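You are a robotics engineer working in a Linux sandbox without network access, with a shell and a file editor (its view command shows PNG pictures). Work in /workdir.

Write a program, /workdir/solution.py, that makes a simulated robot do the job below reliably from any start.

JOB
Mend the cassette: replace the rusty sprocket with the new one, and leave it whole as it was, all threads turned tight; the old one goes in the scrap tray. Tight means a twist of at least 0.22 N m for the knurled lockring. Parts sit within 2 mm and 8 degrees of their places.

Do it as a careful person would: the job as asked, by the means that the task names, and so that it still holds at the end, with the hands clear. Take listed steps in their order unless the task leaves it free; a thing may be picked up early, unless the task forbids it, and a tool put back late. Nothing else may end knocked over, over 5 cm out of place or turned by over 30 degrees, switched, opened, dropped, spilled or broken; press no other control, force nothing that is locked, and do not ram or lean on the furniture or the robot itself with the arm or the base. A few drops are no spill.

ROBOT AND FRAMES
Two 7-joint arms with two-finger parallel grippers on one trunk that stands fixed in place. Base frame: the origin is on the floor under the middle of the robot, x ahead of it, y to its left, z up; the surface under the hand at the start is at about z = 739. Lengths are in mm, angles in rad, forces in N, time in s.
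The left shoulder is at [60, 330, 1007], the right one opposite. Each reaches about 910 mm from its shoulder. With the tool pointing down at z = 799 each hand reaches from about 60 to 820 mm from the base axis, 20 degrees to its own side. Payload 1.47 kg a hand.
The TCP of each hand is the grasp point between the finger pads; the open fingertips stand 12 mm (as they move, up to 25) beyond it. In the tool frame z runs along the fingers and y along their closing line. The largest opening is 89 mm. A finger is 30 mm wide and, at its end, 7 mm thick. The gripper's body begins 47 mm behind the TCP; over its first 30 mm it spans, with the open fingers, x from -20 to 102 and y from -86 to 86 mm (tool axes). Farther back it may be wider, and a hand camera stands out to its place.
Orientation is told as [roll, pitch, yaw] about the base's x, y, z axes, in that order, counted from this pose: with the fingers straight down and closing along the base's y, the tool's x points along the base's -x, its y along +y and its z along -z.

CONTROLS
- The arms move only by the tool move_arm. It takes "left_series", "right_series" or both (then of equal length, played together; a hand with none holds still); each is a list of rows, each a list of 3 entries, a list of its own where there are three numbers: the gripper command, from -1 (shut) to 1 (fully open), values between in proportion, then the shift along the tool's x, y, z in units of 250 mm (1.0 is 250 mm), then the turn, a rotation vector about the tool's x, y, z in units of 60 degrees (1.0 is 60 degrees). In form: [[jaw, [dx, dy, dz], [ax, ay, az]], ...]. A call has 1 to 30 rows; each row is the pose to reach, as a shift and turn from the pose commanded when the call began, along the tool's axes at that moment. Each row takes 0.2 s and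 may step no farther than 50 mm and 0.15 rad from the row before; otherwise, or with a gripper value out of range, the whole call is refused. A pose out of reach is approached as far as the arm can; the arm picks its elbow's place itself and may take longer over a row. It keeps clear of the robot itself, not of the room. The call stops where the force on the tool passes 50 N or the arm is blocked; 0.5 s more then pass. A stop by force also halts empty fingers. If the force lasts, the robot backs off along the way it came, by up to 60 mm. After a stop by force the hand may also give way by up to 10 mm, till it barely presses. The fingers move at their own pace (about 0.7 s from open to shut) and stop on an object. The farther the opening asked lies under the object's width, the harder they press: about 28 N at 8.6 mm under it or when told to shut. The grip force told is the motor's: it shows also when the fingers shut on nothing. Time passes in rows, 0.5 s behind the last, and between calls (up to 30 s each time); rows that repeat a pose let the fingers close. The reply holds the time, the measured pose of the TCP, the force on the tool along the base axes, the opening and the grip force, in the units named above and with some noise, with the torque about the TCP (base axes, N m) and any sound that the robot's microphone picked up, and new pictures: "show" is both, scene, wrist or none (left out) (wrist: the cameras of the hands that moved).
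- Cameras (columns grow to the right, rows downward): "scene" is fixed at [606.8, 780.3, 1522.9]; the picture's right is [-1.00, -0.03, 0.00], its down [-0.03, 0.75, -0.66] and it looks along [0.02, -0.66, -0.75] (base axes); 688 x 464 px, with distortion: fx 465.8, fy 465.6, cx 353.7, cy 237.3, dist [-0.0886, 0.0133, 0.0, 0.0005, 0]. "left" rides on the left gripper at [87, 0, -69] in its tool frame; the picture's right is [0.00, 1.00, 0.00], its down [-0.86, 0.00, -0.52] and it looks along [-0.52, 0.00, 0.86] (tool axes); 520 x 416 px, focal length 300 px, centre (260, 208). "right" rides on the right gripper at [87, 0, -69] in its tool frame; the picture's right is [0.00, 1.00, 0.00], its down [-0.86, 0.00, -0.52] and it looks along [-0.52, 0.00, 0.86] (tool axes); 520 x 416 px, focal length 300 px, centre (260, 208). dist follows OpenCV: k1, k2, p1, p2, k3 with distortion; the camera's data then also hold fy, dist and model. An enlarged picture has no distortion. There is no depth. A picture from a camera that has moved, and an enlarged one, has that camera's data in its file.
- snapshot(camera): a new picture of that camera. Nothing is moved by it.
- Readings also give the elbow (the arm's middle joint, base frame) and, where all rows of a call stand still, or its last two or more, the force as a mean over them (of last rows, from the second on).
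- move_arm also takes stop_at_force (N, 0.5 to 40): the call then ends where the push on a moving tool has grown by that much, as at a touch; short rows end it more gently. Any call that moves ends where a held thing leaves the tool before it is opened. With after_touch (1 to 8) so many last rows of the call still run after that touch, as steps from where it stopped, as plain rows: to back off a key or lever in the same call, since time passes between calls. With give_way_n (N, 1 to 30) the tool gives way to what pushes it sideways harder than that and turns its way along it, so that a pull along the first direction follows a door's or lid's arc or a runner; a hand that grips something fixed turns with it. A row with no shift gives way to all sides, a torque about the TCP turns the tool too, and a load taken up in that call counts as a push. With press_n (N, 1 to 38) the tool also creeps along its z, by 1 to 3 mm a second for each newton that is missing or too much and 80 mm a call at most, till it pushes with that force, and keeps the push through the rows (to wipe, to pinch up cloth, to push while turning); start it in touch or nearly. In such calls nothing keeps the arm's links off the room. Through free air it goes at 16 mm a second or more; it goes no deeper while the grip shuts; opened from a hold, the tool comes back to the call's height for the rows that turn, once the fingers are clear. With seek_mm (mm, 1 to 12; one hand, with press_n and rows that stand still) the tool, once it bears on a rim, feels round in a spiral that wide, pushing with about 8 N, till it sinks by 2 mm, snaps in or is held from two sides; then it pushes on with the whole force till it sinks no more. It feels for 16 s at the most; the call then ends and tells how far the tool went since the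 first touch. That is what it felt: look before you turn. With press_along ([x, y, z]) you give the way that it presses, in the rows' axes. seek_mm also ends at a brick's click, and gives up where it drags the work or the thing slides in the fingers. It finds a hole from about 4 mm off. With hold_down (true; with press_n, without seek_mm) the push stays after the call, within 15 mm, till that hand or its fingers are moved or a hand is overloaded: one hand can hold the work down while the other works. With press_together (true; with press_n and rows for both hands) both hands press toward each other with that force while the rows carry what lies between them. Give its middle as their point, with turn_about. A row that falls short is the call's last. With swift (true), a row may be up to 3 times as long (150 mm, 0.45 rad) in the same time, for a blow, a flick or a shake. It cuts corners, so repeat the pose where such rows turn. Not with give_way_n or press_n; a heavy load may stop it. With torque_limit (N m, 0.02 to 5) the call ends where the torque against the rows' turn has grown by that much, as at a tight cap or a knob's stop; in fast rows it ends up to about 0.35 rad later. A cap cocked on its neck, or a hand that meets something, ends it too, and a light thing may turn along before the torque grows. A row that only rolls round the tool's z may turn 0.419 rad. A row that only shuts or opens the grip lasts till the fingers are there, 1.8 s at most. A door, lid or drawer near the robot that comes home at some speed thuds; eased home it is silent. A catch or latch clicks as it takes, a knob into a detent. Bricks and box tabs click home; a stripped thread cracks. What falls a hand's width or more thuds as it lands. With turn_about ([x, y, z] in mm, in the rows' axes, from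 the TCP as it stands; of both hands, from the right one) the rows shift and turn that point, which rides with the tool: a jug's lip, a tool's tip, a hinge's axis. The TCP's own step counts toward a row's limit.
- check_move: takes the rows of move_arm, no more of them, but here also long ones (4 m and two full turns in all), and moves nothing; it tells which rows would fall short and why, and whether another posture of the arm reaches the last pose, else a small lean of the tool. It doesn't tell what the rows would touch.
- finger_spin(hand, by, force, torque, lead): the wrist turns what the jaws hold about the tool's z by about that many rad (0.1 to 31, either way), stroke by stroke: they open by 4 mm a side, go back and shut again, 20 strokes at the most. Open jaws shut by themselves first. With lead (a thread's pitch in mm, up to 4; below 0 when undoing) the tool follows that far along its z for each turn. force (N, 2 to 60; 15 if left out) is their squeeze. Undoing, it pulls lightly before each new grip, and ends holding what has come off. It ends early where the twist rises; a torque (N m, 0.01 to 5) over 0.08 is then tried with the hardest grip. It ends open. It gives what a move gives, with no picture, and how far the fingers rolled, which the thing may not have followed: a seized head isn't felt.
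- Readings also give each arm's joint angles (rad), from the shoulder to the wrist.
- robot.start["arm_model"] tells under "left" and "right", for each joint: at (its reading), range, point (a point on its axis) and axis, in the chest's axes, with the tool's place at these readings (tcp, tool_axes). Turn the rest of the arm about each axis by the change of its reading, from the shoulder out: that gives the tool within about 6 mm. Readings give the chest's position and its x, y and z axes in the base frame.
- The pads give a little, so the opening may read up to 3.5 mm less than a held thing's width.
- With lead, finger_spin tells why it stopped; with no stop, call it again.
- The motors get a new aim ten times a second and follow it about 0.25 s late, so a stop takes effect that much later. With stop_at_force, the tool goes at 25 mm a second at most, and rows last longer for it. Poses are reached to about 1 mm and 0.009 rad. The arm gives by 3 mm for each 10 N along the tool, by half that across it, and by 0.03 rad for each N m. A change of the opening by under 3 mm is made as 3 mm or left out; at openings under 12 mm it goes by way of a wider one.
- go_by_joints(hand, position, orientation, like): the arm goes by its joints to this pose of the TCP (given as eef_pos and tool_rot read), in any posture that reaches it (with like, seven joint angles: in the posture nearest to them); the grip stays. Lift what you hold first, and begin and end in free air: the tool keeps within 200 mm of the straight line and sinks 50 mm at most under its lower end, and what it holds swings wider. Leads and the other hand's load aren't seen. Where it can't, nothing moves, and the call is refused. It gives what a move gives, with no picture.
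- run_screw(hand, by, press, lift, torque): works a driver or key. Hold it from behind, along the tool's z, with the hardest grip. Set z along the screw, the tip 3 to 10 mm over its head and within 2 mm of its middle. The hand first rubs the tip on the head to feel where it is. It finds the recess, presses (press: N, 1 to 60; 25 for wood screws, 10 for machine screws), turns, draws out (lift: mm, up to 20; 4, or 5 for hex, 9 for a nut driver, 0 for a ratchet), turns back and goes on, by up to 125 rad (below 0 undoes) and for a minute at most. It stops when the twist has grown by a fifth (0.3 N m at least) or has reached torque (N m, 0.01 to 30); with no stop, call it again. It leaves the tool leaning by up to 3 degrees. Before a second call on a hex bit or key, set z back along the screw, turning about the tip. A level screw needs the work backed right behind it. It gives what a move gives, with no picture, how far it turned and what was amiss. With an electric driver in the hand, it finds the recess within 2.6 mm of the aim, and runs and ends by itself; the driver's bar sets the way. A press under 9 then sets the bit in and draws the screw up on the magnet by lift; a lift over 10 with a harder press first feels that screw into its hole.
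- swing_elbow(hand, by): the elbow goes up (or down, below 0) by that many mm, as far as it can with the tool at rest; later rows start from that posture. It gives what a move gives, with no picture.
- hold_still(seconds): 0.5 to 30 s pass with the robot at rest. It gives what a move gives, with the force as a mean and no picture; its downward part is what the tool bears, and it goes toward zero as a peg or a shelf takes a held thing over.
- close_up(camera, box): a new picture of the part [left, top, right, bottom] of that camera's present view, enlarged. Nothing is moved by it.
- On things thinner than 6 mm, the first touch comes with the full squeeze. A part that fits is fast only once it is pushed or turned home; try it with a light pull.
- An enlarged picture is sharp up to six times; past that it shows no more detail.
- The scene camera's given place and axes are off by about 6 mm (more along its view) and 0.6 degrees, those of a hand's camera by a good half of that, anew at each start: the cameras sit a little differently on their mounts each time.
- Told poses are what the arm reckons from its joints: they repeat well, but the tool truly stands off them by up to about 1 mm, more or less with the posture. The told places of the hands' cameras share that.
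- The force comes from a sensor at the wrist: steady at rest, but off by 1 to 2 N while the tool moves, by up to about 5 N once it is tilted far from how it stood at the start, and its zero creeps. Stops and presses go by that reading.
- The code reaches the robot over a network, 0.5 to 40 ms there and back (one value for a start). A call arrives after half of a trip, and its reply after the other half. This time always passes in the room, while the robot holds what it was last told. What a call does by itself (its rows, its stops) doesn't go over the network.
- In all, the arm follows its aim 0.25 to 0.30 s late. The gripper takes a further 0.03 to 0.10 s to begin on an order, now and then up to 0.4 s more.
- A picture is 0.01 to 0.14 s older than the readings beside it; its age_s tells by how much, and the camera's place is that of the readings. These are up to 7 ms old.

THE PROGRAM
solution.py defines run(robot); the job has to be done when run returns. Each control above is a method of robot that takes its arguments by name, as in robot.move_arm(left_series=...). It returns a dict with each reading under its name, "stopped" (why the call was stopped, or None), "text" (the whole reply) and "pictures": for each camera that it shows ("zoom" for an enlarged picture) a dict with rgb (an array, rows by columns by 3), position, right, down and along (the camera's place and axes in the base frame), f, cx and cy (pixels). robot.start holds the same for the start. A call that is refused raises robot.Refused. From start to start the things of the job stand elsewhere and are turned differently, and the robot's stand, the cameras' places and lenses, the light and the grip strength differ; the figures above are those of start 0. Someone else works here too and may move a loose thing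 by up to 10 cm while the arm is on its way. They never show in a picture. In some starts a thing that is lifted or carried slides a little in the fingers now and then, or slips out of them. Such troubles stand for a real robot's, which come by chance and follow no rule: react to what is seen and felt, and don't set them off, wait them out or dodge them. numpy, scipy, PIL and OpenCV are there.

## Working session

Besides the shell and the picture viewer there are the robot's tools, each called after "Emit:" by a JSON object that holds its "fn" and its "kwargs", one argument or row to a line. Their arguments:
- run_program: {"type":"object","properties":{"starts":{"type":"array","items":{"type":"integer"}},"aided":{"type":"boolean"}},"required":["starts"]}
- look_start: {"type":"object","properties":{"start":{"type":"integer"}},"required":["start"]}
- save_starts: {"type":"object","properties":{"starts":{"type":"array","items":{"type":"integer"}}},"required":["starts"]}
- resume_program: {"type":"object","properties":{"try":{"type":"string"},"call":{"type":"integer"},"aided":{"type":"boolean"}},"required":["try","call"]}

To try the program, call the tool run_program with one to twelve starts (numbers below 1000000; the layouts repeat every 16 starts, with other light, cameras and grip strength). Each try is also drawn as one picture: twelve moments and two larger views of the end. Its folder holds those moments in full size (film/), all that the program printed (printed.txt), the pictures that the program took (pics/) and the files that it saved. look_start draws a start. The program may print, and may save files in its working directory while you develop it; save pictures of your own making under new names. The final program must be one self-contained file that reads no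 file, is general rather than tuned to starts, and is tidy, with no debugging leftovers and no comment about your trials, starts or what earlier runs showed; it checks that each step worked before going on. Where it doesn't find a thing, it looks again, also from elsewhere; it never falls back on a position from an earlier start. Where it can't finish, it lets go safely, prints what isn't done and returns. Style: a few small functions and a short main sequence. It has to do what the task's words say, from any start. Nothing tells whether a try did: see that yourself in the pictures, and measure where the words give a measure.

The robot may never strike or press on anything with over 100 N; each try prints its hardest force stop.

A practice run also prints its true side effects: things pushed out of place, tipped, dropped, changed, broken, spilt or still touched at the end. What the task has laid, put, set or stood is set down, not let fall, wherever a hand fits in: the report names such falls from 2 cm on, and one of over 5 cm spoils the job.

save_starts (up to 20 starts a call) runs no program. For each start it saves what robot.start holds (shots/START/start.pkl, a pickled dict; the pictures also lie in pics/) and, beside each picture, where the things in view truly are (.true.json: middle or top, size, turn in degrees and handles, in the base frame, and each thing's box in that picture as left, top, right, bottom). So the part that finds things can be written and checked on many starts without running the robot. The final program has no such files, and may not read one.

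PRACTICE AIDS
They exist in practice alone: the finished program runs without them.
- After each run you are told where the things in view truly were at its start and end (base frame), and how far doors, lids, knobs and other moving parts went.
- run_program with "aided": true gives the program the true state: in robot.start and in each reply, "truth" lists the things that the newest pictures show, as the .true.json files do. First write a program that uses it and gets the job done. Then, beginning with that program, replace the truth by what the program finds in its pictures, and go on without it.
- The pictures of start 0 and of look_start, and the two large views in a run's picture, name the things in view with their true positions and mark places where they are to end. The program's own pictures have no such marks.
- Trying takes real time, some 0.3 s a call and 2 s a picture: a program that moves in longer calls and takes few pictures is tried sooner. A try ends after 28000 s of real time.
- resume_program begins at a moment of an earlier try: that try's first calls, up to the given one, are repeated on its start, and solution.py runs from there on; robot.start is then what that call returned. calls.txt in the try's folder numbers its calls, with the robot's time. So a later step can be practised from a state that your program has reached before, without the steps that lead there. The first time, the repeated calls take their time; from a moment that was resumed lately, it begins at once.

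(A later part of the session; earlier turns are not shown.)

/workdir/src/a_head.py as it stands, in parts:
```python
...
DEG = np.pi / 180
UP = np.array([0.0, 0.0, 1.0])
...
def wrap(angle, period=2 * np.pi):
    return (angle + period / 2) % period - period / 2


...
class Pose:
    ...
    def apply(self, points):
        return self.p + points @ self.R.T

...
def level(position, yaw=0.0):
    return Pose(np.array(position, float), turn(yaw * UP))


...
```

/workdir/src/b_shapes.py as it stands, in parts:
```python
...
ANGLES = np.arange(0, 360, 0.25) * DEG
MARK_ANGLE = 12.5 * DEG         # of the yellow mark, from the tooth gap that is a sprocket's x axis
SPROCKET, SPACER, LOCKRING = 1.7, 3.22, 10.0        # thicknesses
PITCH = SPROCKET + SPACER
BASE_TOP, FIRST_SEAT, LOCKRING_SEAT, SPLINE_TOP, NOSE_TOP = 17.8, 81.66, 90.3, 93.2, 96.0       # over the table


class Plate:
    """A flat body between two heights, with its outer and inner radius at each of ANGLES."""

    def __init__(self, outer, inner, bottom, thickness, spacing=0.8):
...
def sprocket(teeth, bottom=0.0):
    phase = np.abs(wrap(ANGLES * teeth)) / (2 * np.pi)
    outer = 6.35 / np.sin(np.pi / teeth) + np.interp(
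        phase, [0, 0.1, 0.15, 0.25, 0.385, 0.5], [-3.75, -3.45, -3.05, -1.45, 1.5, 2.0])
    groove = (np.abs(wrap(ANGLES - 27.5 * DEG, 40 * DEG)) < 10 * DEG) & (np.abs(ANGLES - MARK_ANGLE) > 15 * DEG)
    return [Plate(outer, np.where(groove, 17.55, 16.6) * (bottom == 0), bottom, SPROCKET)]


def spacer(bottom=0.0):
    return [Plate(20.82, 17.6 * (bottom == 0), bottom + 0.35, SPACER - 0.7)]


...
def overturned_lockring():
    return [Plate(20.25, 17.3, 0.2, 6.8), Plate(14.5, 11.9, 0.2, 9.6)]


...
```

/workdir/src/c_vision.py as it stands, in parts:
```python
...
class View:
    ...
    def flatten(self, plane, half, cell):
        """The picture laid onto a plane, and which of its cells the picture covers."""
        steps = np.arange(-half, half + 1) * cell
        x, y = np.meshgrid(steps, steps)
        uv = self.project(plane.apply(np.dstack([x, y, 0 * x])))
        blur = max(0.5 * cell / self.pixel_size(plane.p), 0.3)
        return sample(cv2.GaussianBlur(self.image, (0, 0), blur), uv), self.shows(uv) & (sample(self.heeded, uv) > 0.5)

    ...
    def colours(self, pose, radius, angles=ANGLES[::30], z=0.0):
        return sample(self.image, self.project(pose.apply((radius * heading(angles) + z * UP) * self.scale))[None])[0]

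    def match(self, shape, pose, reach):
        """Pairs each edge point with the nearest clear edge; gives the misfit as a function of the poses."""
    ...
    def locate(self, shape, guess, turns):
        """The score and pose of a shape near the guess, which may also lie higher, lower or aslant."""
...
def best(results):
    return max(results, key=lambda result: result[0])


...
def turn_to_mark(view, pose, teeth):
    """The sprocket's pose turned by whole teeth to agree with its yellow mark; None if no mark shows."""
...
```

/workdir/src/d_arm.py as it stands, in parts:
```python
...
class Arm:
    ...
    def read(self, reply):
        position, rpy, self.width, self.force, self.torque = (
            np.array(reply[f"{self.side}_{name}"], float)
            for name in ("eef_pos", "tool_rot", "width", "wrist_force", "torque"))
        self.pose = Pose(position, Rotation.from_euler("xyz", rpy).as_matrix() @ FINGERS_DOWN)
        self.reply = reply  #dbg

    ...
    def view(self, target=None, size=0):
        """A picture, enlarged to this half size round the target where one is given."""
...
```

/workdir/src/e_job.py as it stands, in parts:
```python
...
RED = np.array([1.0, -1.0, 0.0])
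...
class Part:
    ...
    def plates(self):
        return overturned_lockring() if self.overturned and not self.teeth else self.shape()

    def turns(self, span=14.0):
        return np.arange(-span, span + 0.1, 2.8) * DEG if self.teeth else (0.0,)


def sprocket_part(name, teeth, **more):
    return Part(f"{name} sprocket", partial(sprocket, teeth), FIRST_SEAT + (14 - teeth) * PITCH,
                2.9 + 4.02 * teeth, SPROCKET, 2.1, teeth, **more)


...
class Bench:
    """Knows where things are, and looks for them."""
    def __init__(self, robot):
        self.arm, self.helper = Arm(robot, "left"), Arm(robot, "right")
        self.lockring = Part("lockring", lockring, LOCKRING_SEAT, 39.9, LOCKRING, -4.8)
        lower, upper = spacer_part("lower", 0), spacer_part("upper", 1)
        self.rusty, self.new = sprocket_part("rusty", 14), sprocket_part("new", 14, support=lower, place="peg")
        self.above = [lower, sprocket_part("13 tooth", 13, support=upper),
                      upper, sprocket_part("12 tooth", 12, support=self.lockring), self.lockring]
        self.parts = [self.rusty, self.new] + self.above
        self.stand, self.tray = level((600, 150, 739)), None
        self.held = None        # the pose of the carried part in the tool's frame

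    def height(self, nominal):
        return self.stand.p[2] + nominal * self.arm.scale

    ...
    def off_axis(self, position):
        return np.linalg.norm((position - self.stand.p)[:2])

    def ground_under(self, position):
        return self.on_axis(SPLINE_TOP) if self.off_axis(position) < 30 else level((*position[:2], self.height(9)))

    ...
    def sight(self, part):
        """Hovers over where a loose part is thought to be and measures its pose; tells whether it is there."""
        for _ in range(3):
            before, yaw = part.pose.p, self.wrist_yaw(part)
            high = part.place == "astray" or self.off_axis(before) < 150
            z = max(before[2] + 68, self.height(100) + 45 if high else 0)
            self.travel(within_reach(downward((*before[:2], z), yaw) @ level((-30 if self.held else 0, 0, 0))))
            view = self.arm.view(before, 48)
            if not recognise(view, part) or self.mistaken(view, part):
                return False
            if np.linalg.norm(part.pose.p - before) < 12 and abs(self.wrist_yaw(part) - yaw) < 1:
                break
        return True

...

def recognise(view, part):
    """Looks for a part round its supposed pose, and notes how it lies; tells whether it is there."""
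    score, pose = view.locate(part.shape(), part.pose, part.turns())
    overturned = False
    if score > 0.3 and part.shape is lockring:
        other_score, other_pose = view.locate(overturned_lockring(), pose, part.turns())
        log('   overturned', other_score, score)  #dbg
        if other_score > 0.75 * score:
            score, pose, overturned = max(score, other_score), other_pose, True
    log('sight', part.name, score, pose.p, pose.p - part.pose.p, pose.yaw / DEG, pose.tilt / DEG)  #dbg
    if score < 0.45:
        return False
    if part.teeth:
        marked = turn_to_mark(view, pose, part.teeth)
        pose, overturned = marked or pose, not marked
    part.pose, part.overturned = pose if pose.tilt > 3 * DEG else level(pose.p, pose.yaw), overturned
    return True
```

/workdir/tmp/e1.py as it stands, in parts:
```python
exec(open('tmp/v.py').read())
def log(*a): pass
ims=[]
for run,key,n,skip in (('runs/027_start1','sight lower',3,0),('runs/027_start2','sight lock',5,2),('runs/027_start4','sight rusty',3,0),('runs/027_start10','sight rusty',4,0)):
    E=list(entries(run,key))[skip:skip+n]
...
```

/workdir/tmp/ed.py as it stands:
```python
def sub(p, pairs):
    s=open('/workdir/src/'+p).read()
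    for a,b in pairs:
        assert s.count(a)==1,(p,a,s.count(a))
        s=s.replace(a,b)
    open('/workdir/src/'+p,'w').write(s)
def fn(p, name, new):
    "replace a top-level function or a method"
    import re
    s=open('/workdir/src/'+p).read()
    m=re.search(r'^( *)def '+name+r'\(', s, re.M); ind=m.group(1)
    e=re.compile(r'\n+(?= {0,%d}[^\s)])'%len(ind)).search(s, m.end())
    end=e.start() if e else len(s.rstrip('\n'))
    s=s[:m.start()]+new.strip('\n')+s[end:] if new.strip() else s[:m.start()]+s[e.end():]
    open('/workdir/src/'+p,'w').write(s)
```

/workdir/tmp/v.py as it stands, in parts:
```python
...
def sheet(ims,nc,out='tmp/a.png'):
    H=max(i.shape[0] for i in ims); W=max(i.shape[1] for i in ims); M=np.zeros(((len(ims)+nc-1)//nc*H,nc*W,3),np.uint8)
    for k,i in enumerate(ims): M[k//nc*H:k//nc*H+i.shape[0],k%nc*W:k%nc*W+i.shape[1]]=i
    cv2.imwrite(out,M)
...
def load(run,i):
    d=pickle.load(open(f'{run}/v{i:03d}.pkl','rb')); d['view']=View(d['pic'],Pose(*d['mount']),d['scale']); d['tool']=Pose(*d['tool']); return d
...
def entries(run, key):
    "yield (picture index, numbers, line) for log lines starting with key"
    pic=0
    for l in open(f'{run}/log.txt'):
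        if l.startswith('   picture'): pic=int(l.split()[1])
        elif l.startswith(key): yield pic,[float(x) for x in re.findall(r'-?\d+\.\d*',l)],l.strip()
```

View /workdir/tmp/a.png

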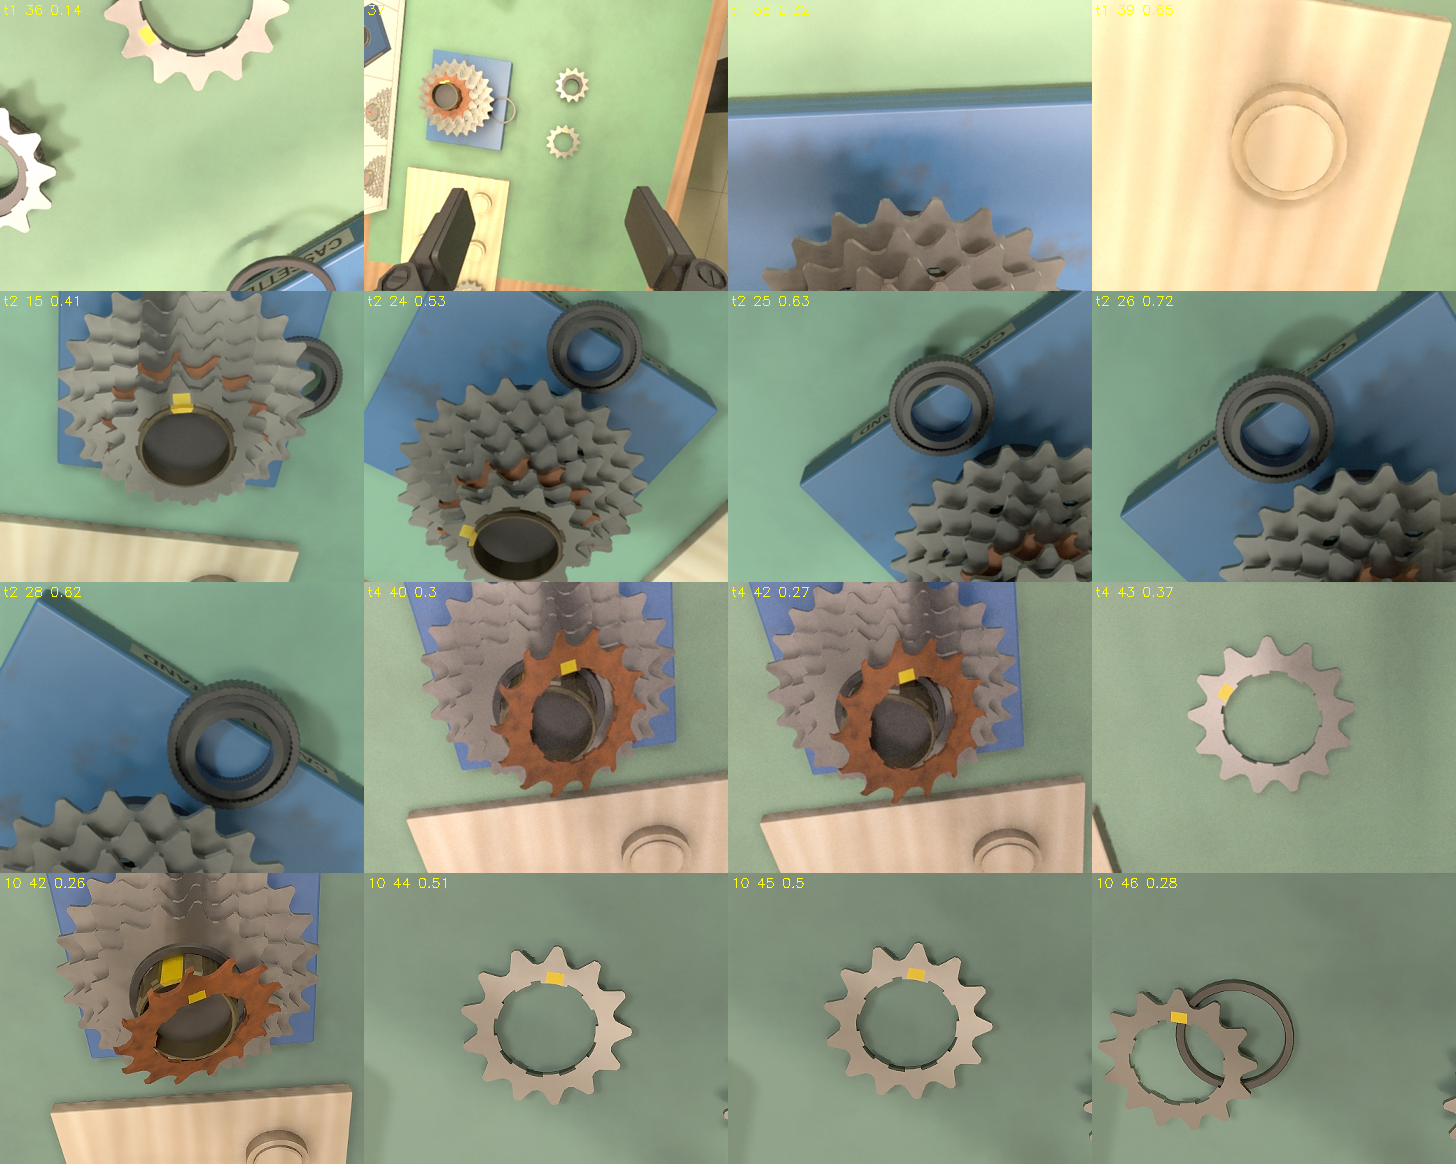

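```bash
cd /workdir && ./lg 027_start1 | awk '/DROP lower/,0' | head -22 | tail -17; ./lg 027_start2 | awk '/DROP lo/,0' | grep -v contrast | sed -n 5,42p | cut -c1-90; cat > tmp/e2.py <<'E'
exec(open('tmp/v.py').read())
def log(*a): pass
run='runs/027_start7'
ims=[]
for pic,n,l in entries(run,'sight rusty'):
    print(pic,l); d=load(run,pic); v=d['view']; pose=level(n[1:4],n[7]*DEG)
    sc,pose=v.locate(sprocket(14),pose,np.arange(-14,14,2.8)*DEG); pose=turn_to_mark(v,pose,14)
    flat,_=v.flatten(pose@level(1.7*UP),340,0.1*d['scale'])
    I=np.uint8(np.clip(np.exp(flat)-20,0,255))[...,::-1].copy()
    for p in sprocket(14)[0].points: cv2.circle(I,(int(340+p[0]*10),int(340+p[1]*10)),1,(255,255,0),-1)
    ims.append(I)
    A=np.arange(14*60)*2*np.pi/(14*60); R=np.arange(22,33,.025)
    P=np.array([v.colours(pose,r,A,1.7) for r in R])[::-1]
    P=np.median(P.reshape(len(R),14,60,3),1); P=np.uint8(np.clip(np.exp(np.hstack([P,P]))-20,0,255))[...,::-1]
    P=cv2.resize(P,(720,440))
    for r in range(22,33): cv2.line(P,(0,440-(r-22)*40),(720,440-(r-22)*40),(90,90,90),1); cv2.putText(P,str(r),(0,438-(r-22)*40),0,.4,(0,255,255))
    for k in range(20): cv2.line(P,(k*36,0),(k*36,440),(90,90,90) if k%10 else (0,255,0),1)
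    ims.append(P); break
sheet(ims,2)
E
python3 tmp/e2.py
```

```text
sight lower spacer 0.14 [591.43 113.24 753.25] [16.57  8.27 14.28] -0.04 15.9
scan 0.7 [735.06  66.49 732.08] 0.0
   contrast 0.51
sight lower spacer 0.32 [725.61  80.33 732.78] [-9.46 13.83  0.7 ] 1.22 16.66
scan 0.57 [548.53 137.85 745.88] 0.0
   contrast 0.57
scan 0.56 [533.15  49.1  732.08] 0.0
   contrast 0.69
scan 0.55 [686.57 244.5  732.08] 0.0
   contrast 0.42
sight lower spacer 0.65 [682.97 248.73 727.76] [-3.61  4.23 -4.32] 0.05 4.38
   contrast 0.24
plan -1.2 -157.52 4.38 0.0
MISHAP lower spacer something is in the way to the lower spacer
STATE 12 lower spacer astray -> parked t=509.9
TRUTH [(([641.0, 88.0, 749.0], -108.0, 180), array([ -5., -54.,  19.])), (([546.0, 141.0, 732.0], -90.0, 0), array([ -43., -156.,    2.]))]
spot -6.0 -96.0 62.72
spot -46.0 -10.0 93.97
sight lockring 0.09 [547.22 160.52 747.  ] [13.59  6.37  1.1 ] -1.32 17.28
scan 0.52 [667.84 126.58 826.12] 0.0
   overturned 0.46 0.43
sight lockring 0.46 [667.24 124.63 820.8 ] [-0.6  -1.95 -5.32] -98.01 0.99
STATE 3 lockring astray -> parked t=175.4
TRUTH [(([617.0, 134.0, 759.0], 10.0, 180), array([ -1., -51.,  22.]))]
spot 0.0 0.0 133.97
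   overturned 0.41 0.41
sight lockring 0.41 [666.41 132.21 810.64] [ -0.84   7.58 -10.17] -99.52 7.35
scan 0.43 [614.91 134.4  756.8 ] 25.78
scan 0.44 [818.35 -41.04 739.29] 0.0
scan 0.35 [650.79 292.23 752.51] 0.0
scan 0.36 [598.47 -53.83 739.29] 0.0
scan 0.42 [679.42 456.28 752.51] 0.0
scan 0.45 [617.36 135.64 757.89] 25.78
scan 0.27 [622.6  188.33 755.33] 25.78
scan 0.47 [633.12 122.12 808.13] 42.97
   overturned 0.53 0.52
sight lockring 0.53 [609.33 127.78 780.74] [-23.79   5.65 -27.39] -165.57 26.21
   overturned 0.63 0.55
sight lockring 0.63 [620.32 132.57 755.29] [ 10.99   4.79 -25.46] -165.46 20.18
   overturned 0.69 0.72
sight lockring 0.72 [626.79 124.31 729.29] [  6.47  -8.26 -25.99] -166.83 29.54
plan -7.97 129.45 46.7 0.3
MISHAP lockring something is in the way to the lockring
STATE 4 lockring astray -> parked t=259.6
TRUTH [(([617.0, 134.0, 759.0], 10.0, 180), array([ -1., -51.,  22.]))]
spot 0.0 0.0 117.17
   overturned 0.61 0.62
sight lockring 0.62 [628.65 142.79 727.75] [ 1.86 18.48 -1.54] -166.11 28.1
   overturned 0.62 0.64
sight lockring 0.64 [619.15 131.38 748.47] [ -9.49 -11.42  20.72] -168.65 4.8
   overturned 0.77 0.75
sight lockring 0.77 [616.91 134.61 754.88] [-2.24  3.23  6.4 ] -168.69 0.56
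plan -1.69 168.81 0.0 0.0
MISHAP lockring something is in the way to the lockring
STATE 5 lockring astray -> parked t=298.9
45 sight rusty sprocket 0.54 [713.11  83.25 840.01] [0.1  0.15 0.86] -91.8 0.47
```

View /workdir/tmp/a.png

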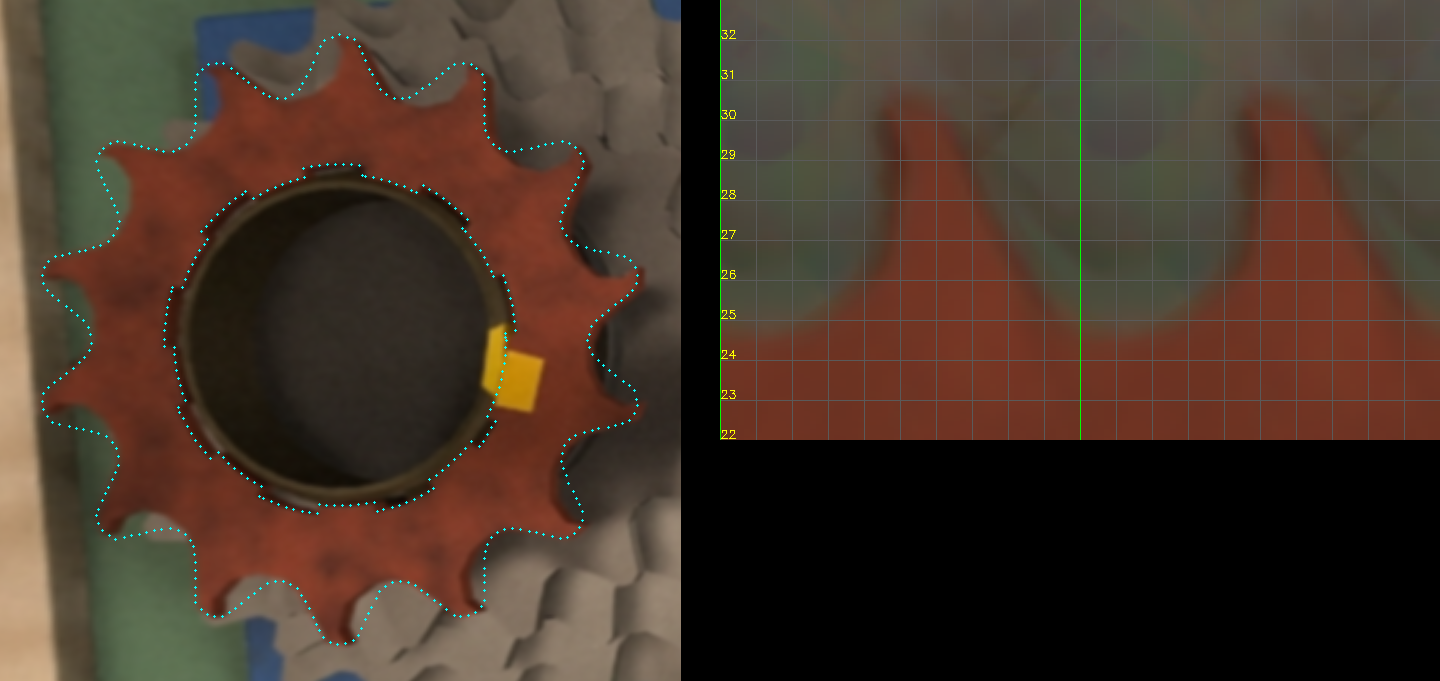

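```bash
cd /workdir && ls dev | tr '\n' ' '; grep -il 'pitch\|corner' dev/*.py | tr '\n' ' '; for r in runs/00*_start* runs/01*_start*; do n=$(cat $r/printed.txt $r/log.txt 2>/dev/null | grep -ic 'flat\|corner\|pitch'); [ "$n" -gt 0 ] && echo $r $n; done | head -20
```

```text
e1.py e2.py e3.py e4.py e5.py e6.py e7.py e8.py e9.py lib.py dev/e8.py dev/lib.py runs/010_start5 10
```

```bash
cd /workdir && grep -i -B3 -A12 'pitch' dev/e8.py | head -50; cat runs/010_start5/printed.txt runs/010_start5/log.txt 2>/dev/null | grep -i -A0 'flat\|corner\|pitch\|RES' | cut -c1-160 | head -24
```

```text
    h = Hand(robot); h.log()
    P = np.array([543.5,40.65,742.95]); yaw=np.radians(98)
    h.move(P+[0,0,150], ori(yaw), width=58, hold=2); h.sync()
    for k,(pitch,depth,cmdw) in enumerate(((0,.3,48),(0,1.5,0),(0,4,0),(0,4,48),(0,8,0),(.15,.5,0),(.35,.5,0),(.6,.5,0),(.6,2,0),(.8,.5,0))):
        R = Rot.from_euler('z',yaw).as_matrix()@ori(0,pitch)
        corner = lambda w: R@[-14 if pitch else 0,0,tip(w)]
        h.move(P+[0,0,8]-corner(56), R, width=56, hold=2)
        h.move(h.cp-[0,0,14], step=.8, stop_at_force=2); h.log('touch'); print('corner z', (h.p+corner(h.width))[2])
        h.move(h.cp+corner(56)-corner(50.7)-[0,0,depth], hold=1); h.log('pre')
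        h.move(width=cmdw if cmdw else 42); h.log('grip'); 
        if k in (1,7): robot.close_up(camera='scene', box=[215,330,305,390])
        h.move(h.cp+[0,0,15], step=3, hold=2); h.log('lift'); h.zoom(h.p+corner(50),32,'held%d'%k)
        print('==',pitch,depth,cmdw); show(h,'twelve')
        h.move(h.cp-[0,0,20], step=1.5, stop_at_force=2); h.move(width=62); h.move(h.cp+[0,0,20], hold=2); h.snap(); t=thing(h.truth,'twelve tooth sprocket'); P[:2]=t['centre'][:2]; yaw=np.radians(t['yaw']+180); h.sync()
corner z 742.9322421349852
--
corner z 743.058322637515
--
corner z 742.8131777561314
--
corner z 743.0131777561314
--
corner z 742.8131777561314
--
corner z 743.054926857182
--
corner z 747.0213589226468
--
corner z 752.7786321618803
--
corner z 752.9333582788261
--
corner z 758.5791129074368
```

```bash
cd /workdir && cat runs/010_start5/printed.txt | grep 'grip\|lift\|==\|twelve' | cut -c1-130 | head -44
```

```text
grip           t=279.8 p=[544.8  40.  767. ] rpy=[ 0.    0.   97.69] w=48.1 g=0.3 F=[-0.4  0.2  3.4] T=[0.04, -0.05, -0.02] q7=-0.
lift           t=281.9 p=[544.   40.8 780.3] rpy=[ 0.17 -0.11 97.69] w=47.6 g=0.1 F=[-0.1 -0.2 -0.1] T=[0.02, -0.02, -0.02] q7=-0.
== 0 0.3 48
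      twelve tooth sprocket [549.0, 40.0, 744.0] -82.0 0 [743.0, 744.0]
grip           t=292.7 p=[550.8  39.  767.6] rpy=[-0.69  0.17 98.2 ] w=42.4 g=1.2 F=[ 0.2 -0.7  6.3] T=[0.09, -0.19, -0.03] q7=-0.
lift           t=294.7 p=[549.2  40.1 779.1] rpy=[-0.17  0.11 98.2 ] w=42.1 g=0.0 F=[-0.1 -0.2  0.1] T=[0.02, -0.03, -0.03] q7=-0.
== 0 1.5 0
      twelve tooth sprocket [558.0, 41.0, 744.0] -82.0 0 [743.0, 744.0]
grip           t=306.3 p=[560.7  39.3 767.8] rpy=[-0.69  0.17 97.8 ] w=41.6 g=0.0 F=[-0.3 -0.3  1.4] T=[0.06, -0.02, -0.01] q7=-0.
lift           t=308.2 p=[560.7  39.3 781.9] rpy=[-0.63  0.17 97.8 ] w=41.6 g=0.0 F=[ 0.2 -0.2  0. ] T=[0.04, 0.03, -0.03] q7=-0.9
== 0 4 0
      twelve tooth sprocket [566.0, 40.0, 744.0] -81.0 0 [743.0, 744.0]
grip           t=319.4 p=[568.4  38.7 766.6] rpy=[-0.52  0.17 98.89] w=48.9 g=1.3 F=[0.1 0.2 7.1] T=[0.06, -0.16, -0.02] q7=-0.925
lift           t=321.6 p=[566.4  39.3 776.5] rpy=[ 0.    0.   98.84] w=48.4 g=0.0 F=[0.  0.1 0.3] T=[-0.02, -0.02, -0.03] q7=-0.92
== 0 4 48
      twelve tooth sprocket [569.0, 40.0, 744.0] -81.0 0 [743.0, 744.0]
grip           t=334.0 p=[572.3  37.8 768.1] rpy=[-1.32  0.4  99.24] w=43.2 g=0.3 F=[ 0.  -0.4  0.5] T=[0.04, -0.04, -0.03] q7=-0.
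lift           t=336.1 p=[572.5  37.5 783.1] rpy=[-0.92  0.4  99.18] w=42.4 g=0.2 F=[-0.2  0.   0.5] T=[0.01, -0.05, -0.02] q7=-0.
== 0 8 0
      twelve tooth sprocket [579.0, 41.0, 744.0] -80.0 0 [743.0, 744.0]
grip           t=348.1 p=[582.1  30.2 767.5] rpy=[ -0.11   8.59 100.15] w=50.7 g=27.2 F=[ 0.1 -0.3  2.3] T=[-0.02, 0.0, -0.01] q7=
lift           t=350.2 p=[582.5  30.4 781.8] rpy=[ -0.11   8.59 100.15] w=50.7 g=26.9 F=[ 0.  -0.2  0.2] T=[0.02, -0.02, -0.02] q7
== 0.15 0.5 0
      twelve tooth sprocket [581.0, 41.0, 758.0] -80.0 0 [757.0, 759.0]
grip           t=360.6 p=[580.1  35.9 772.1] rpy=[ 0.   20.11 99.81] w=42.1 g=0.0 F=[-0.2 -0.1  0.3] T=[0.02, -0.04, -0.01] q7=-1.
lift           t=362.5 p=[580.4  35.6 787.4] rpy=[ 0.   20.11 99.81] w=42.1 g=0.0 F=[ 0.  -0.2  0.4] T=[0.03, -0.01, -0.03] q7=-1.
== 0.35 0.5 0
      twelve tooth sprocket [580.0, 41.0, 744.0] -80.0 0 [743.0, 744.0]
grip           t=372.1 p=[579.   42.  778.9] rpy=[ 0.   34.43 99.98] w=42.1 g=0.1 F=[ 0.2 -0.2  0.4] T=[0.04, 0.01, -0.04] q7=-1.6
lift           t=374.1 p=[580.1  42.1 793.8] rpy=[ 0.   34.43 99.98] w=42.1 g=0.1 F=[ 0.1 -0.2  0.3] T=[0.02, 0.0, -0.04] q7=-1.64
== 0.6 0.5 0
      twelve tooth sprocket [580.0, 41.0, 744.0] -80.0 0 [743.0, 744.0]
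grip           t=383.2 p=[582.6  42.9 780.4] rpy=[-1.09 34.32 99.58] w=42.4 g=1.8 F=[-1.4  1.6  5.9] T=[0.2, -0.41, 0.15] q7=-1.67
lift           t=385.2 p=[580.3  41.6 792.1] rpy=[ 0.17 34.43 99.92] w=41.6 g=0.1 F=[0.2 0.  0.4] T=[0.01, 0.01, -0.05] q7=-1.644 
== 0.6 2 0
      twelve tooth sprocket [580.0, 41.0, 744.0] -80.0 0 [743.0, 744.0]
grip           t=393.9 p=[579.9  44.9 783.3] rpy=[-3.09 45.38 97.8 ] w=41.6 g=0.0 F=[0.  0.  0.4] T=[0.02, 0.0, -0.03] q7=-2.021 s
lift           t=395.9 p=[580.1  44.8 798.3] rpy=[-3.09 45.38 97.8 ] w=41.6 g=0.1 F=[ 0.1 -0.2  0.4] T=[0.03, -0.01, -0.02] q7=-1.
== 0.8 0.5 0
      twelve tooth sprocket [580.0, 41.0, 744.0] -80.0 0 [743.0, 744.0]
```

```bash
cd /workdir && cat > tmp/ds.py <<'E'
import re, glob, pickle, ast, numpy as np
D=[]
for run in sorted(glob.glob('runs/025_start*')+glob.glob('runs/027_start*')+glob.glob('runs/028_start*')+glob.glob('runs/029_start*')):
    cur=None; stand=None; state=None; L=open(run+'/log.txt').read().split('\n')
    for i,l in enumerate(L):
        if l.startswith('stand '): n=[float(x) for x in re.findall(r'-?\d+\.\d*',l)]; stand=n[2:6]
        if l.startswith('STATE'):
            state=eval(open(f'{run}/state{l.split()[1]}.txt').read(),{'np':np}); cur=None
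        if l.startswith('TRUTH'):
            T=[([float(x) for x in m[:3]],float(m[3]),float(m[4])) for m in re.findall(r'\[(-?\d+\.0), (-?\d+\.0), (\d+\.0)\], (-?\d+\.0), (\d+)',l)]
            m=re.match(r'TRUTH ([a-z0-9 ]+) \[',l); name=m.group(1) if m else (state['part'] if state and '025' not in run else None)
            if state and '025' not in run and 'spacer' in name:
                T=[t for t in T if not any('spacer' in k and k!=name and v[1]!='astray' and np.linalg.norm(np.subtract((v[0] or [stand[:3]])[0],t[0])[:2])<4 and (v[1]=='parked' or len(T)>1) for k,v in state['parts'].items())]
            cur=(name,T[0]) if T and name else None
        if l.startswith(('plan','DROP','depth')): cur=None
        if l.startswith('   picture') and cur:
            n=int(l.split()[1]); nxt=[x for x in L[i+1:i+4] if not x.startswith('   overt')][0]
            d=pickle.load(open(f'{run}/v{n:03d}.pkl','rb'))
            guess=None
            if nxt.startswith('sight'):
                k=[float(x) for x in re.findall(r'-?\d+\.\d*',nxt)]; guess=np.subtract(k[1:4],k[4:7])
            if nxt.startswith('stand'): cur=None; continue
            D.append(dict(run=run,n=n,name=cur[0],truth=cur[1],stand=stand,wide=d['pic']['f']<330,guess=guess,state=state if '025' not in run else None))
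pickle.dump(D,open('tmp/ds.pkl','wb')); print(len(D),sum(d['wide'] for d in D))
E
python3 tmp/ds.py; nproc
```

```text
231 84
2
```

```bash
cd /workdir && cp -r src src_bak2 && python3 - <<'E'
exec(open('tmp/ed.py').read())
sub('b_shapes.py',[("""# over the table
""","""# over the table
SOUND_TOOTH = ([0, 0.1, 0.15, 0.25, 0.385, 0.5, 0.615, 0.75, 0.85, 0.9],           # shares of a tooth's period
               [-3.75, -3.45, -3.05, -1.45, 1.5, 2.0, 1.5, -1.45, -3.05, -3.45])   # heights over the chain line
WORN_TOOTH = ([0.07, 0.17, 0.27, 0.37, 0.44, 0.45, 0.49, 0.57, 0.65, 0.77, 0.87, 0.97],
              [-3.9, -3.7, -3.25, -2.45, -1.2, 1.6, 2.0, 1.7, 0.15, -1.75, -2.95, -3.65])
""")])
fn('b_shapes.py','sprocket','''
def sprocket(teeth, bottom=0.0, overturned=False, tooth=SOUND_TOOTH):
    angles = -ANGLES if overturned else ANGLES
    outer = 6.35 / np.sin(np.pi / teeth) + np.interp(angles * teeth / (2 * np.pi), *tooth, period=1)
    groove = (abs(wrap(angles - 27.5 * DEG, 40 * DEG)) < 10 * DEG) & (abs(wrap(angles - MARK_ANGLE)) > 15 * DEG)
    return [Plate(outer, np.where(groove, 17.55, 16.6) * (bottom == 0), bottom, SPROCKET)]
''')
sub('b_shapes.py',[("def spacer(bottom=0.0):","def spacer(bottom=0.0, overturned=False):")])
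fn('b_shapes.py','overturned_lockring','')
fn('b_shapes.py','lockring','''
def lockring(bottom=0.0, overturned=False):
    if overturned:
        return [Plate(20.25, 17.3, bottom + 0.2, 6.8), Plate(14.5, 11.9, bottom + 0.2, 9.6)]
    return [Plate(14.5, 11.9, bottom + 0.4, 3.4), Plate(20.25, 11.9, bottom + 3.8, 6.0)]
''')
sub('e_job.py',[("""        return overturned_lockring() if self.overturned and not self.teeth else self.shape()
""","""        return self.shape(overturned=self.overturned)

    def faces(self):
        return [self.shape(overturned=side) for side in (False, True)[:1 if self.shape is spacer else 2]]
"""),
("def sprocket_part(name, teeth, **more):","def sprocket_part(name, teeth, tooth=SOUND_TOOTH, **more):"),
("partial(sprocket, teeth), FIRST","partial(sprocket, teeth, tooth=tooth), FIRST"),
("""        self.rusty, self.new = sprocket_part("rusty", 14), sprocket_part("new", 14, support=lower, place="peg")
""","""        self.rusty = sprocket_part("rusty", 14, WORN_TOOTH)
        self.new = sprocket_part("new", 14, support=lower, place="peg")
"""),
])
fn('e_job.py','recognise','''
def recognise(view, part):
    """Looks for a part round its supposed pose, and notes how it lies; tells whether it is there."""
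    fits = [view.locate(shape, part.pose, part.turns()) for shape in part.faces()]
    score, pose = best(fits)
    log('sight', part.name, score, pose.p, pose.p - part.pose.p, pose.yaw / DEG, pose.tilt / DEG, np.array([fit[0] for fit in fits]))  #dbg
    if score < 0.45:
        return False
    overturned = part.shape is lockring and fits[1][0] > 0.75 * fits[0][0]
    if overturned:
        pose = fits[1][1]
    if part.teeth:
        marked = turn_to_mark(view, pose, part.teeth)
        pose, overturned = marked or turn_to_grooves(view, pose, part.faces()[1][0], part.teeth), not marked
    part.pose, part.overturned = pose if pose.tilt > 3 * DEG else level(pose.p, pose.yaw), overturned
    return True
''')
s=open('src/c_vision.py').read().rstrip('\n')+'''


def turn_to_grooves(view, pose, plate, teeth):
    """The sprocket's pose turned by whole teeth to agree with the grooves in its bore."""
    rim, face = (view.colours(pose, radius, ANGLES, SPROCKET) for radius in (17.1, 18.6))
    unlike = np.minimum(np.linalg.norm(rim - face, axis=1), 0.3)
    fits = [unlike @ np.roll(plate.inner - plate.inner.mean(), tooth * len(ANGLES) // teeth) for tooth in range(teeth)]
    log('   grooves', np.sort(fits)[-3:], np.argmax(fits))  #dbg
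    return pose @ level((0, 0, 0), 2 * np.pi * np.argmax(fits) / teeth)


'''
open('src/c_vision.py','w').write(s)
E
cat > tmp/off.py <<'E'
exec(open('tmp/v.py').read())
for f in ('d_arm','e_job','f_hand'): exec(open(f'/workdir/src/{f}.py').read())
OUT=[]
def log(*a): OUT.append(' '.join(str(round(float(x),2)) if isinstance(x,(float,np.floating)) else str(x) for x in a))
class Arm:
    def __init__(s,*a): pass
def setup(e):
    d=load(e['run'],e['n']); b=Bench(None); b.arm.scale=d['scale']; b.stand=level(e['stand'][:3],e['stand'][3]*DEG); b.tray=level((0,0,0))
    N={p.name:p for p in b.parts}; part=N[e['name']]
    if e['state']:
        for n,(p,place,o) in e['state']['parts'].items(): N[n].pose,N[n].place=p and Pose(np.array(p[0]),np.array(p[1])),place
    else:
        for p in b.above[::-1]+[b.rusty]:
            p.place='astray'
            if p is part: break
    part.place='astray'; OUT.clear()
    return d,b,part
def err(b,part,e): return part.pose.apply(part.thickness/2*b.arm.scale*UP)-e['truth'][0]
D=pickle.load(open('tmp/ds.pkl','rb'))
E
cat > tmp/e3.py <<'E'
exec(open('tmp/off.py').read())
cv2.setNumThreads(1)
def job(e):
    d,b,part=setup(e); T=np.array(e['truth'][0]); v=d['view']
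    g=e['guess'] if e['guess'] is not None else b.ground_under(T+(5,-4,0)).p
    part.pose=level(g); t=time.time(); ok=recognise(v,part); near=np.linalg.norm((g-T)[:2])<28
    E=err(b,part,e); tt=min(e['truth'][2],180-e['truth'][2]); good=ok and np.linalg.norm(E)<4 and abs(part.pose.tilt/DEG-tt)<5 and (part.shape is spacer or part.overturned==(e['truth'][2]>90))
    face,around=(np.median(v.colours(part.pose,r,z=part.thickness),0) for r in (19.2,part.width/2+8)); c=face-around
    tag='good' if good else 'BAD' if ok and np.linalg.norm(E[:2])<20 else 'FALSE' if ok else 'MISS' if near else 'none'
    sc=OUT[0].split('[')[-1]
    return tag,f"{e['run'][6:]:12} {e['n']:3} {part.name[:5]:5} tilt {e['truth'][2]:.0f}/{part.pose.tilt/DEG:.0f} err {E.round()} [{sc} r={b.off_axis(part.pose.p):.0f} z={part.pose.p[2]-b.height(0):.0f} chroma {np.linalg.norm(c-c.mean()):.2f} red {face@RED:.2f} {[o for o in OUT if 'groov' in o]} {time.time()-t:.0f}s"
from multiprocessing import Pool
R=Pool(2).map(job,[e for e in D if not e['wide']])
pickle.dump(R,open('tmp/e3.pkl','wb'))
import collections; print(collections.Counter(r[0] for r in R))
for r in sorted(R):
    if r[0] not in ('none','good') or 'groov' in r[1] or 'rusty' in r[1] and r[0]=='good': print(*r)
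E
time OMP_NUM_THREADS=1 python3 tmp/e3.py
```

```text
Counter({'good': 66, 'none': 40, 'MISS': 16, 'FALSE': 15, 'BAD': 10})
BAD 25_start1     16 upper tilt 155/3 err [  2.  -3. -13.] [0.68] r=98 z=-4 chroma 0.21 red 0.12 [] 1s
BAD 25_start2     10 lockr tilt 0/4 err [-1.  9.  6.] [0.72 0.54] r=126 z=6 chroma 0.09 red -0.16 [] 2s
BAD 25_start8     12 lockr tilt 0/26 err [0. 0. 3.] [0.56 0.33] r=2 z=93 chroma 0.09 red 0.08 [] 3s
BAD 27_start10    20 upper tilt 0/7 err [-2.  3.  5.] [0.88] r=93 z=5 chroma 0.19 red 0.11 [] 0s
BAD 27_start14    41 lower tilt 148/6 err [ 1.  1. -3.] [0.67] r=84 z=6 chroma 0.18 red 0.03 [] 0s
BAD 27_start2     25 lockr tilt 180/10 err [-8.  8. 21.] [0.59 0.57] r=61 z=38 chroma 0.04 red -0.27 [] 3s
BAD 27_start4     13 12 to tilt 175/0 err [ 2.  0. -3.] [0.68 0.76] r=105 z=-1 chroma 0.18 red 0.13 ['   grooves [55.15 59.64 64.44] 4'] 4s
BAD 27_start5     11 lockr tilt 180/0 err [-12.  -5.  20.] [0.59 0.58] r=97 z=21 chroma 0.20 red 0.12 [] 3s
BAD 27_start7     19 12 to tilt 32/0 err [  1.  -4. -15.] [0.6  0.73] r=251 z=-1 chroma 0.19 red 0.12 [] 4s
BAD 27_start7     31 13 to tilt 13/0 err [-4.  2. -5.] [0.68 0.72] r=170 z=2 chroma 0.19 red 0.12 [] 4s
FALSE 27_start1     39 lower tilt 180/3 err [ 41. 165. -35.] [0.76] r=179 z=-17 chroma 0.05 red 0.23 [] 1s
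FALSE 27_start1     41 lower tilt 180/4 err [ 42. 165. -36.] [0.8] r=179 z=-19 chroma 0.06 red 0.22 [] 1s
FALSE 27_start1     43 lower tilt 180/4 err [ 42. 165. -36.] [0.77] r=179 z=-19 chroma 0.04 red 0.23 [] 1s
FALSE 27_start1     45 lower tilt 180/4 err [ 43. 165. -36.] [0.79] r=179 z=-19 chroma 0.07 red 0.22 [] 0s
FALSE 27_start1     47 lower tilt 180/4 err [155. 320. -35.] [0.81] r=349 z=-18 chroma 0.01 red 0.22 [] 1s
FALSE 27_start1     56 lower tilt 180/16 err [-95. -32. -43.] [0.47] r=150 z=-26 chroma 0.04 red 0.17 [] 2s
FALSE 27_start1     57 lower tilt 180/0 err [-89. -30. -67.] [0.46] r=142 z=-49 chroma 0.04 red 0.16 [] 2s
FALSE 27_start1     62 lower tilt 180/4 err [ -81.  -23. -100.] [0.48] r=134 z=-82 chroma 0.01 red 0.17 [] 2s
FALSE 27_start10    66 rusty tilt 29/0 err [-66. 324. -73.] [0.46 0.47] r=336 z=18 chroma 0.10 red 0.12 [] 9s
FALSE 27_start10    67 rusty tilt 29/0 err [-66. 324. -73.] [0.44 0.48] r=336 z=18 chroma 0.13 red 0.12 [] 8s
FALSE 27_start10    68 rusty tilt 29/0 err [-66. 324. -74.] [0.44 0.47] r=336 z=18 chroma 0.13 red 0.12 [] 8s
FALSE 27_start2     13 lockr tilt 180/0 err [50. -9. 67.] [0.44 0.46] r=1 z=83 chroma 0.08 red -0.00 [] 3s
FALSE 27_start4     50 rusty tilt 29/0 err [-89. 332. -70.] [0.5  0.51] r=342 z=18 chroma 0.12 red 0.12 [] 8s
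FALSE 27_start4     54 rusty tilt 41/0 err [-62. 313. -64.] [0.47 0.49] r=310 z=18 chroma 0.12 red 0.12 [] 8s
FALSE 27_start4     55 rusty tilt 41/0 err [-62. 313. -64.] [0.46 0.48] r=310 z=18 chroma 0.12 red 0.12 [] 8s
MISS 25_start11    13 12 to tilt 43/0 err [22. -9.  7.] [0.36 0.34] r=0 z=88 chroma 0.10 red 0.08 [] 7s
MISS 25_start11    14 12 to tilt 43/0 err [0. 0. 1.] [0.34 0.32] r=24 z=82 chroma 0.10 red 0.03 [] 8s
MISS 25_start2     13 12 to tilt 42/0 err [22. 12.  7.] [0.36 0.39] r=0 z=88 chroma 0.07 red 0.04 [] 8s
MISS 25_start2     14 12 to tilt 42/0 err [0. 0. 1.] [0.35 0.39] r=25 z=82 chroma 0.13 red -0.03 [] 7s
MISS 25_start5     10 lockr tilt 89/0 err [ 5. -4. -3.] [0.27 0.21] r=846 z=9 chroma 0.17 red 0.18 [] 3s
MISS 25_start5     13 12 to tilt 43/0 err [22. 15.  9.] [0.34 0.34] r=0 z=92 chroma 0.13 red 0.20 [] 9s
MISS 25_start5     14 12 to tilt 43/0 err [0. 0. 1.] [0.33 0.32] r=27 z=84 chroma 0.13 red 0.12 [] 10s
MISS 25_start6     19 13 to tilt 43/0 err [21. 14.  8.] [0.37 0.35] r=0 z=88 chroma 0.19 red 0.23 [] 8s
MISS 25_start6     20 13 to tilt 43/0 err [0. 0. 1.] [0.33 0.33] r=26 z=80 chroma 0.10 red 0.09 [] 8s
MISS 25_start7     12 lockr tilt 11/0 err [0. 0. 5.] [0.41 0.25] r=12 z=101 chroma 0.14 red 0.08 [] 3s
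MISS 27_start10    28 13 to tilt 40/0 err [24. -3.  8.] [0.37 0.36] r=0 z=92 chroma 0.39 red 0.30 [] 9s
MISS 27_start10    31 13 to tilt 40/0 err [1. 0. 1.] [0.31 0.3 ] r=23 z=85 chroma 0.06 red 0.12 [] 9s
MISS 27_start10    42 rusty tilt 29/0 err [ 5. -4.  1.] [0.24 0.25] r=0 z=92 chroma 0.58 red 0.56 [] 8s
MISS 27_start2     24 lockr tilt 180/0 err [ 16. -12.  54.] [0.44 0.34] r=34 z=71 chroma 0.15 red -0.01 [] 4s
MISS 27_start4     40 rusty tilt 29/0 err [9. 4. 1.] [0.36 0.26] r=0 z=88 chroma 0.41 red 0.45 [] 8s
MISS 27_start4     42 rusty tilt 29/0 err [1. 1. 1.] [0.34 0.25] r=9 z=89 chroma 0.60 red 0.54 [] 8s
good 25_start1     13 12 to tilt 180/0 err [-0.  1. -1.] [0.66 0.87] r=87 z=-1 chroma 0.22 red 0.00 ['   grooves [80.05 80.1  89.5 ] 8'] 0s
good 25_start6     13 12 to tilt 156/24 err [ 1.  1. -1.] [0.55 0.62] r=81 z=9 chroma 0.21 red 0.12 ['   grooves [68.15 70.45 76.49] 1'] 8s
good 27_start1     21 13 to tilt 180/0 err [-1. -1. -1.] [0.74 0.73] r=103 z=-1 chroma 0.21 red 0.13 ['   grooves [58.56 58.78 86.16] 9'] 0s
good 27_start1     23 13 to tilt 180/0 err [-0. -1. -1.] [0.74 0.73] r=103 z=-1 chroma 0.23 red 0.15 ['   grooves [58.53 58.6  86.36] 9'] 0s
good 27_start1     28 13 to tilt 166/14 err [ 1.  1. -0.] [0.72 0.73] r=195 z=6 chroma 0.22 red 0.15 ['   grooves [51.2  53.63 76.3 ] 6'] 8s
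good 27_start14    29 13 to tilt 156/21 err [ 1. -0. -0.] [0.58 0.77] r=80 z=10 chroma 0.22 red 0.07 ['   grooves [36.84 43.34 63.91] 0'] 5s
good 27_start14    31 13 to tilt 156/24 err [ 1. -0. -1.] [0.57 0.78] r=79 z=10 chroma 0.22 red 0.07 ['   grooves [41.58 44.67 67.25] 0'] 4s
good 27_start4     12 12 to tilt 175/4 err [ 2.  1. -3.] [0.69 0.69] r=105 z=-2 chroma 0.18 red 0.12 ['   grooves [57.96 59.48 67.56] 4'] 4s
good 27_start4     15 12 to tilt 180/0 err [ 1.  1. -1.] [0.67 0.76] r=105 z=-1 chroma 0.18 red 0.13 ['   grooves [57.68 61.95 67.57] 4'] 3s
good 27_start5     22 12 to tilt 180/0 err [ 1. -0. -2.] [0.66 0.63] r=119 z=-2 chroma 0.24 red 0.16 ['   grooves [70.33 71.71 80.14] 10'] 4s
good 27_start5     24 12 to tilt 180/0 err [ 0. -0. -2.] [0.67 0.56] r=119 z=-1 chroma 0.25 red 0.17 ['   grooves [69.66 70.99 79.31] 10'] 4s
good 27_start5     28 12 to tilt 180/0 err [ 1. -0. -2.] [0.73 0.69] r=112 z=-2 chroma 0.24 red 0.16 ['   grooves [72.55 74.11 82.13] 10'] 4s
good 27_start5     29 12 to tilt 180/0 err [ 1. -0. -2.] [0.72 0.69] r=112 z=-2 chroma 0.24 red 0.16 ['   grooves [66.32 68.14 76.03] 10'] 4s
good 27_start5     33 12 to tilt 180/0 err [-2. -2. -1.] [0.64 0.69] r=92 z=-1 chroma 0.26 red 0.17 ['   grooves [66.35 68.36 76.07] 9'] 4s
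good 27_start5     34 12 to tilt 180/0 err [-2. -2. -2.] [0.63 0.69] r=93 z=-1 chroma 0.24 red 0.15 ['   grooves [66.92 68.97 74.99] 9'] 4s
good 27_start5     36 12 to tilt 180/0 err [ 1. -1. -2.] [0.62 0.67] r=93 z=-2 chroma 0.24 red 0.15 ['   grooves [66.92 67.29 75.63] 9'] 4s
good 27_start5     37 12 to tilt 180/0 err [ 0. -0. -2.] [0.6  0.66] r=93 z=-1 chroma 0.24 red 0.15 ['   grooves [66.16 68.79 74.97] 9'] 4s
good 27_start6     16 12 to tilt 180/0 err [-0. -1. -1.] [0.75 0.72] r=103 z=-1 chroma 0.15 red 0.12 ['   grooves [76.98 76.98 85.91] 7'] 0s
good 27_start6     18 12 to tilt 180/0 err [-0. -1. -1.] [0.75 0.72] r=103 z=-1 chroma 0.15 red 0.12 ['   grooves [75.85 75.85 85.4 ] 7'] 0s
good 27_start6     20 12 to tilt 180/0 err [ 0.  0. -1.] [0.75 0.71] r=88 z=-1 chroma 0.15 red 0.12 ['   grooves [75.04 75.07 84.11] 7'] 0s
good 27_start6     21 12 to tilt 180/0 err [ 0.  1. -1.] [0.75 0.71] r=89 z=-1 chroma 0.15 red 0.12 ['   grooves [76.82 76.82 85.62] 7'] 0s
good 27_start6     23 12 to tilt 180/0 err [-1.  2. -1.] [0.7  0.66] r=79 z=-1 chroma 0.16 red 0.12 ['   grooves [75.06 75.1  84.46] 7'] 0s
good 27_start6     24 12 to tilt 180/0 err [-2.  2. -1.] [0.71 0.67] r=80 z=-1 chroma 0.17 red 0.12 ['   grooves [76.81 76.81 86.49] 7'] 0s
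good 27_start6     26 12 to tilt 180/0 err [-0.  2. -0.] [0.59 0.55] r=69 z=-0 chroma 0.17 red 0.12 ['   grooves [53.07 53.17 62.17] 7'] 7s
good 27_start6     27 12 to tilt 180/0 err [ 0.  2. -0.] [0.54 0.5 ] r=68 z=-1 chroma 0.20 red 0.13 ['   grooves [44.3  44.45 54.79] 7'] 7s
good 27_start6     29 12 to tilt 180/0 err [ 1. -0. -1.] [0.53 0.5 ] r=68 z=-1 chroma 0.20 red 0.13 ['   grooves [42.27 42.33 52.26] 7'] 7s
good 27_start7     12 12 to tilt 180/0 err [-0. -0. -2.] [0.65 0.7 ] r=140 z=-2 chroma 0.17 red 0.11 ['   grooves [75.47 75.47 84.92] 9'] 2s
good 27_start7     13 12 to tilt 180/0 err [-0. -1. -2.] [0.64 0.69] r=140 z=-2 chroma 0.17 red 0.11 ['   grooves [75.81 75.81 84.94] 9'] 4s
good 27_start7     15 12 to tilt 180/0 err [-1. -1. -2.] [0.64 0.69] r=140 z=-2 chroma 0.17 red 0.11 ['   grooves [74.96 74.96 84.66] 9'] 4s
good 27_start7     45 rusty tilt 0/0 err [0. 1. 0.] [0.72 0.49] r=1 z=94 chroma 0.51 red 0.59 [] 4s
real	5m41.394s
user	10m14.022s
sys	0m4.277s
```

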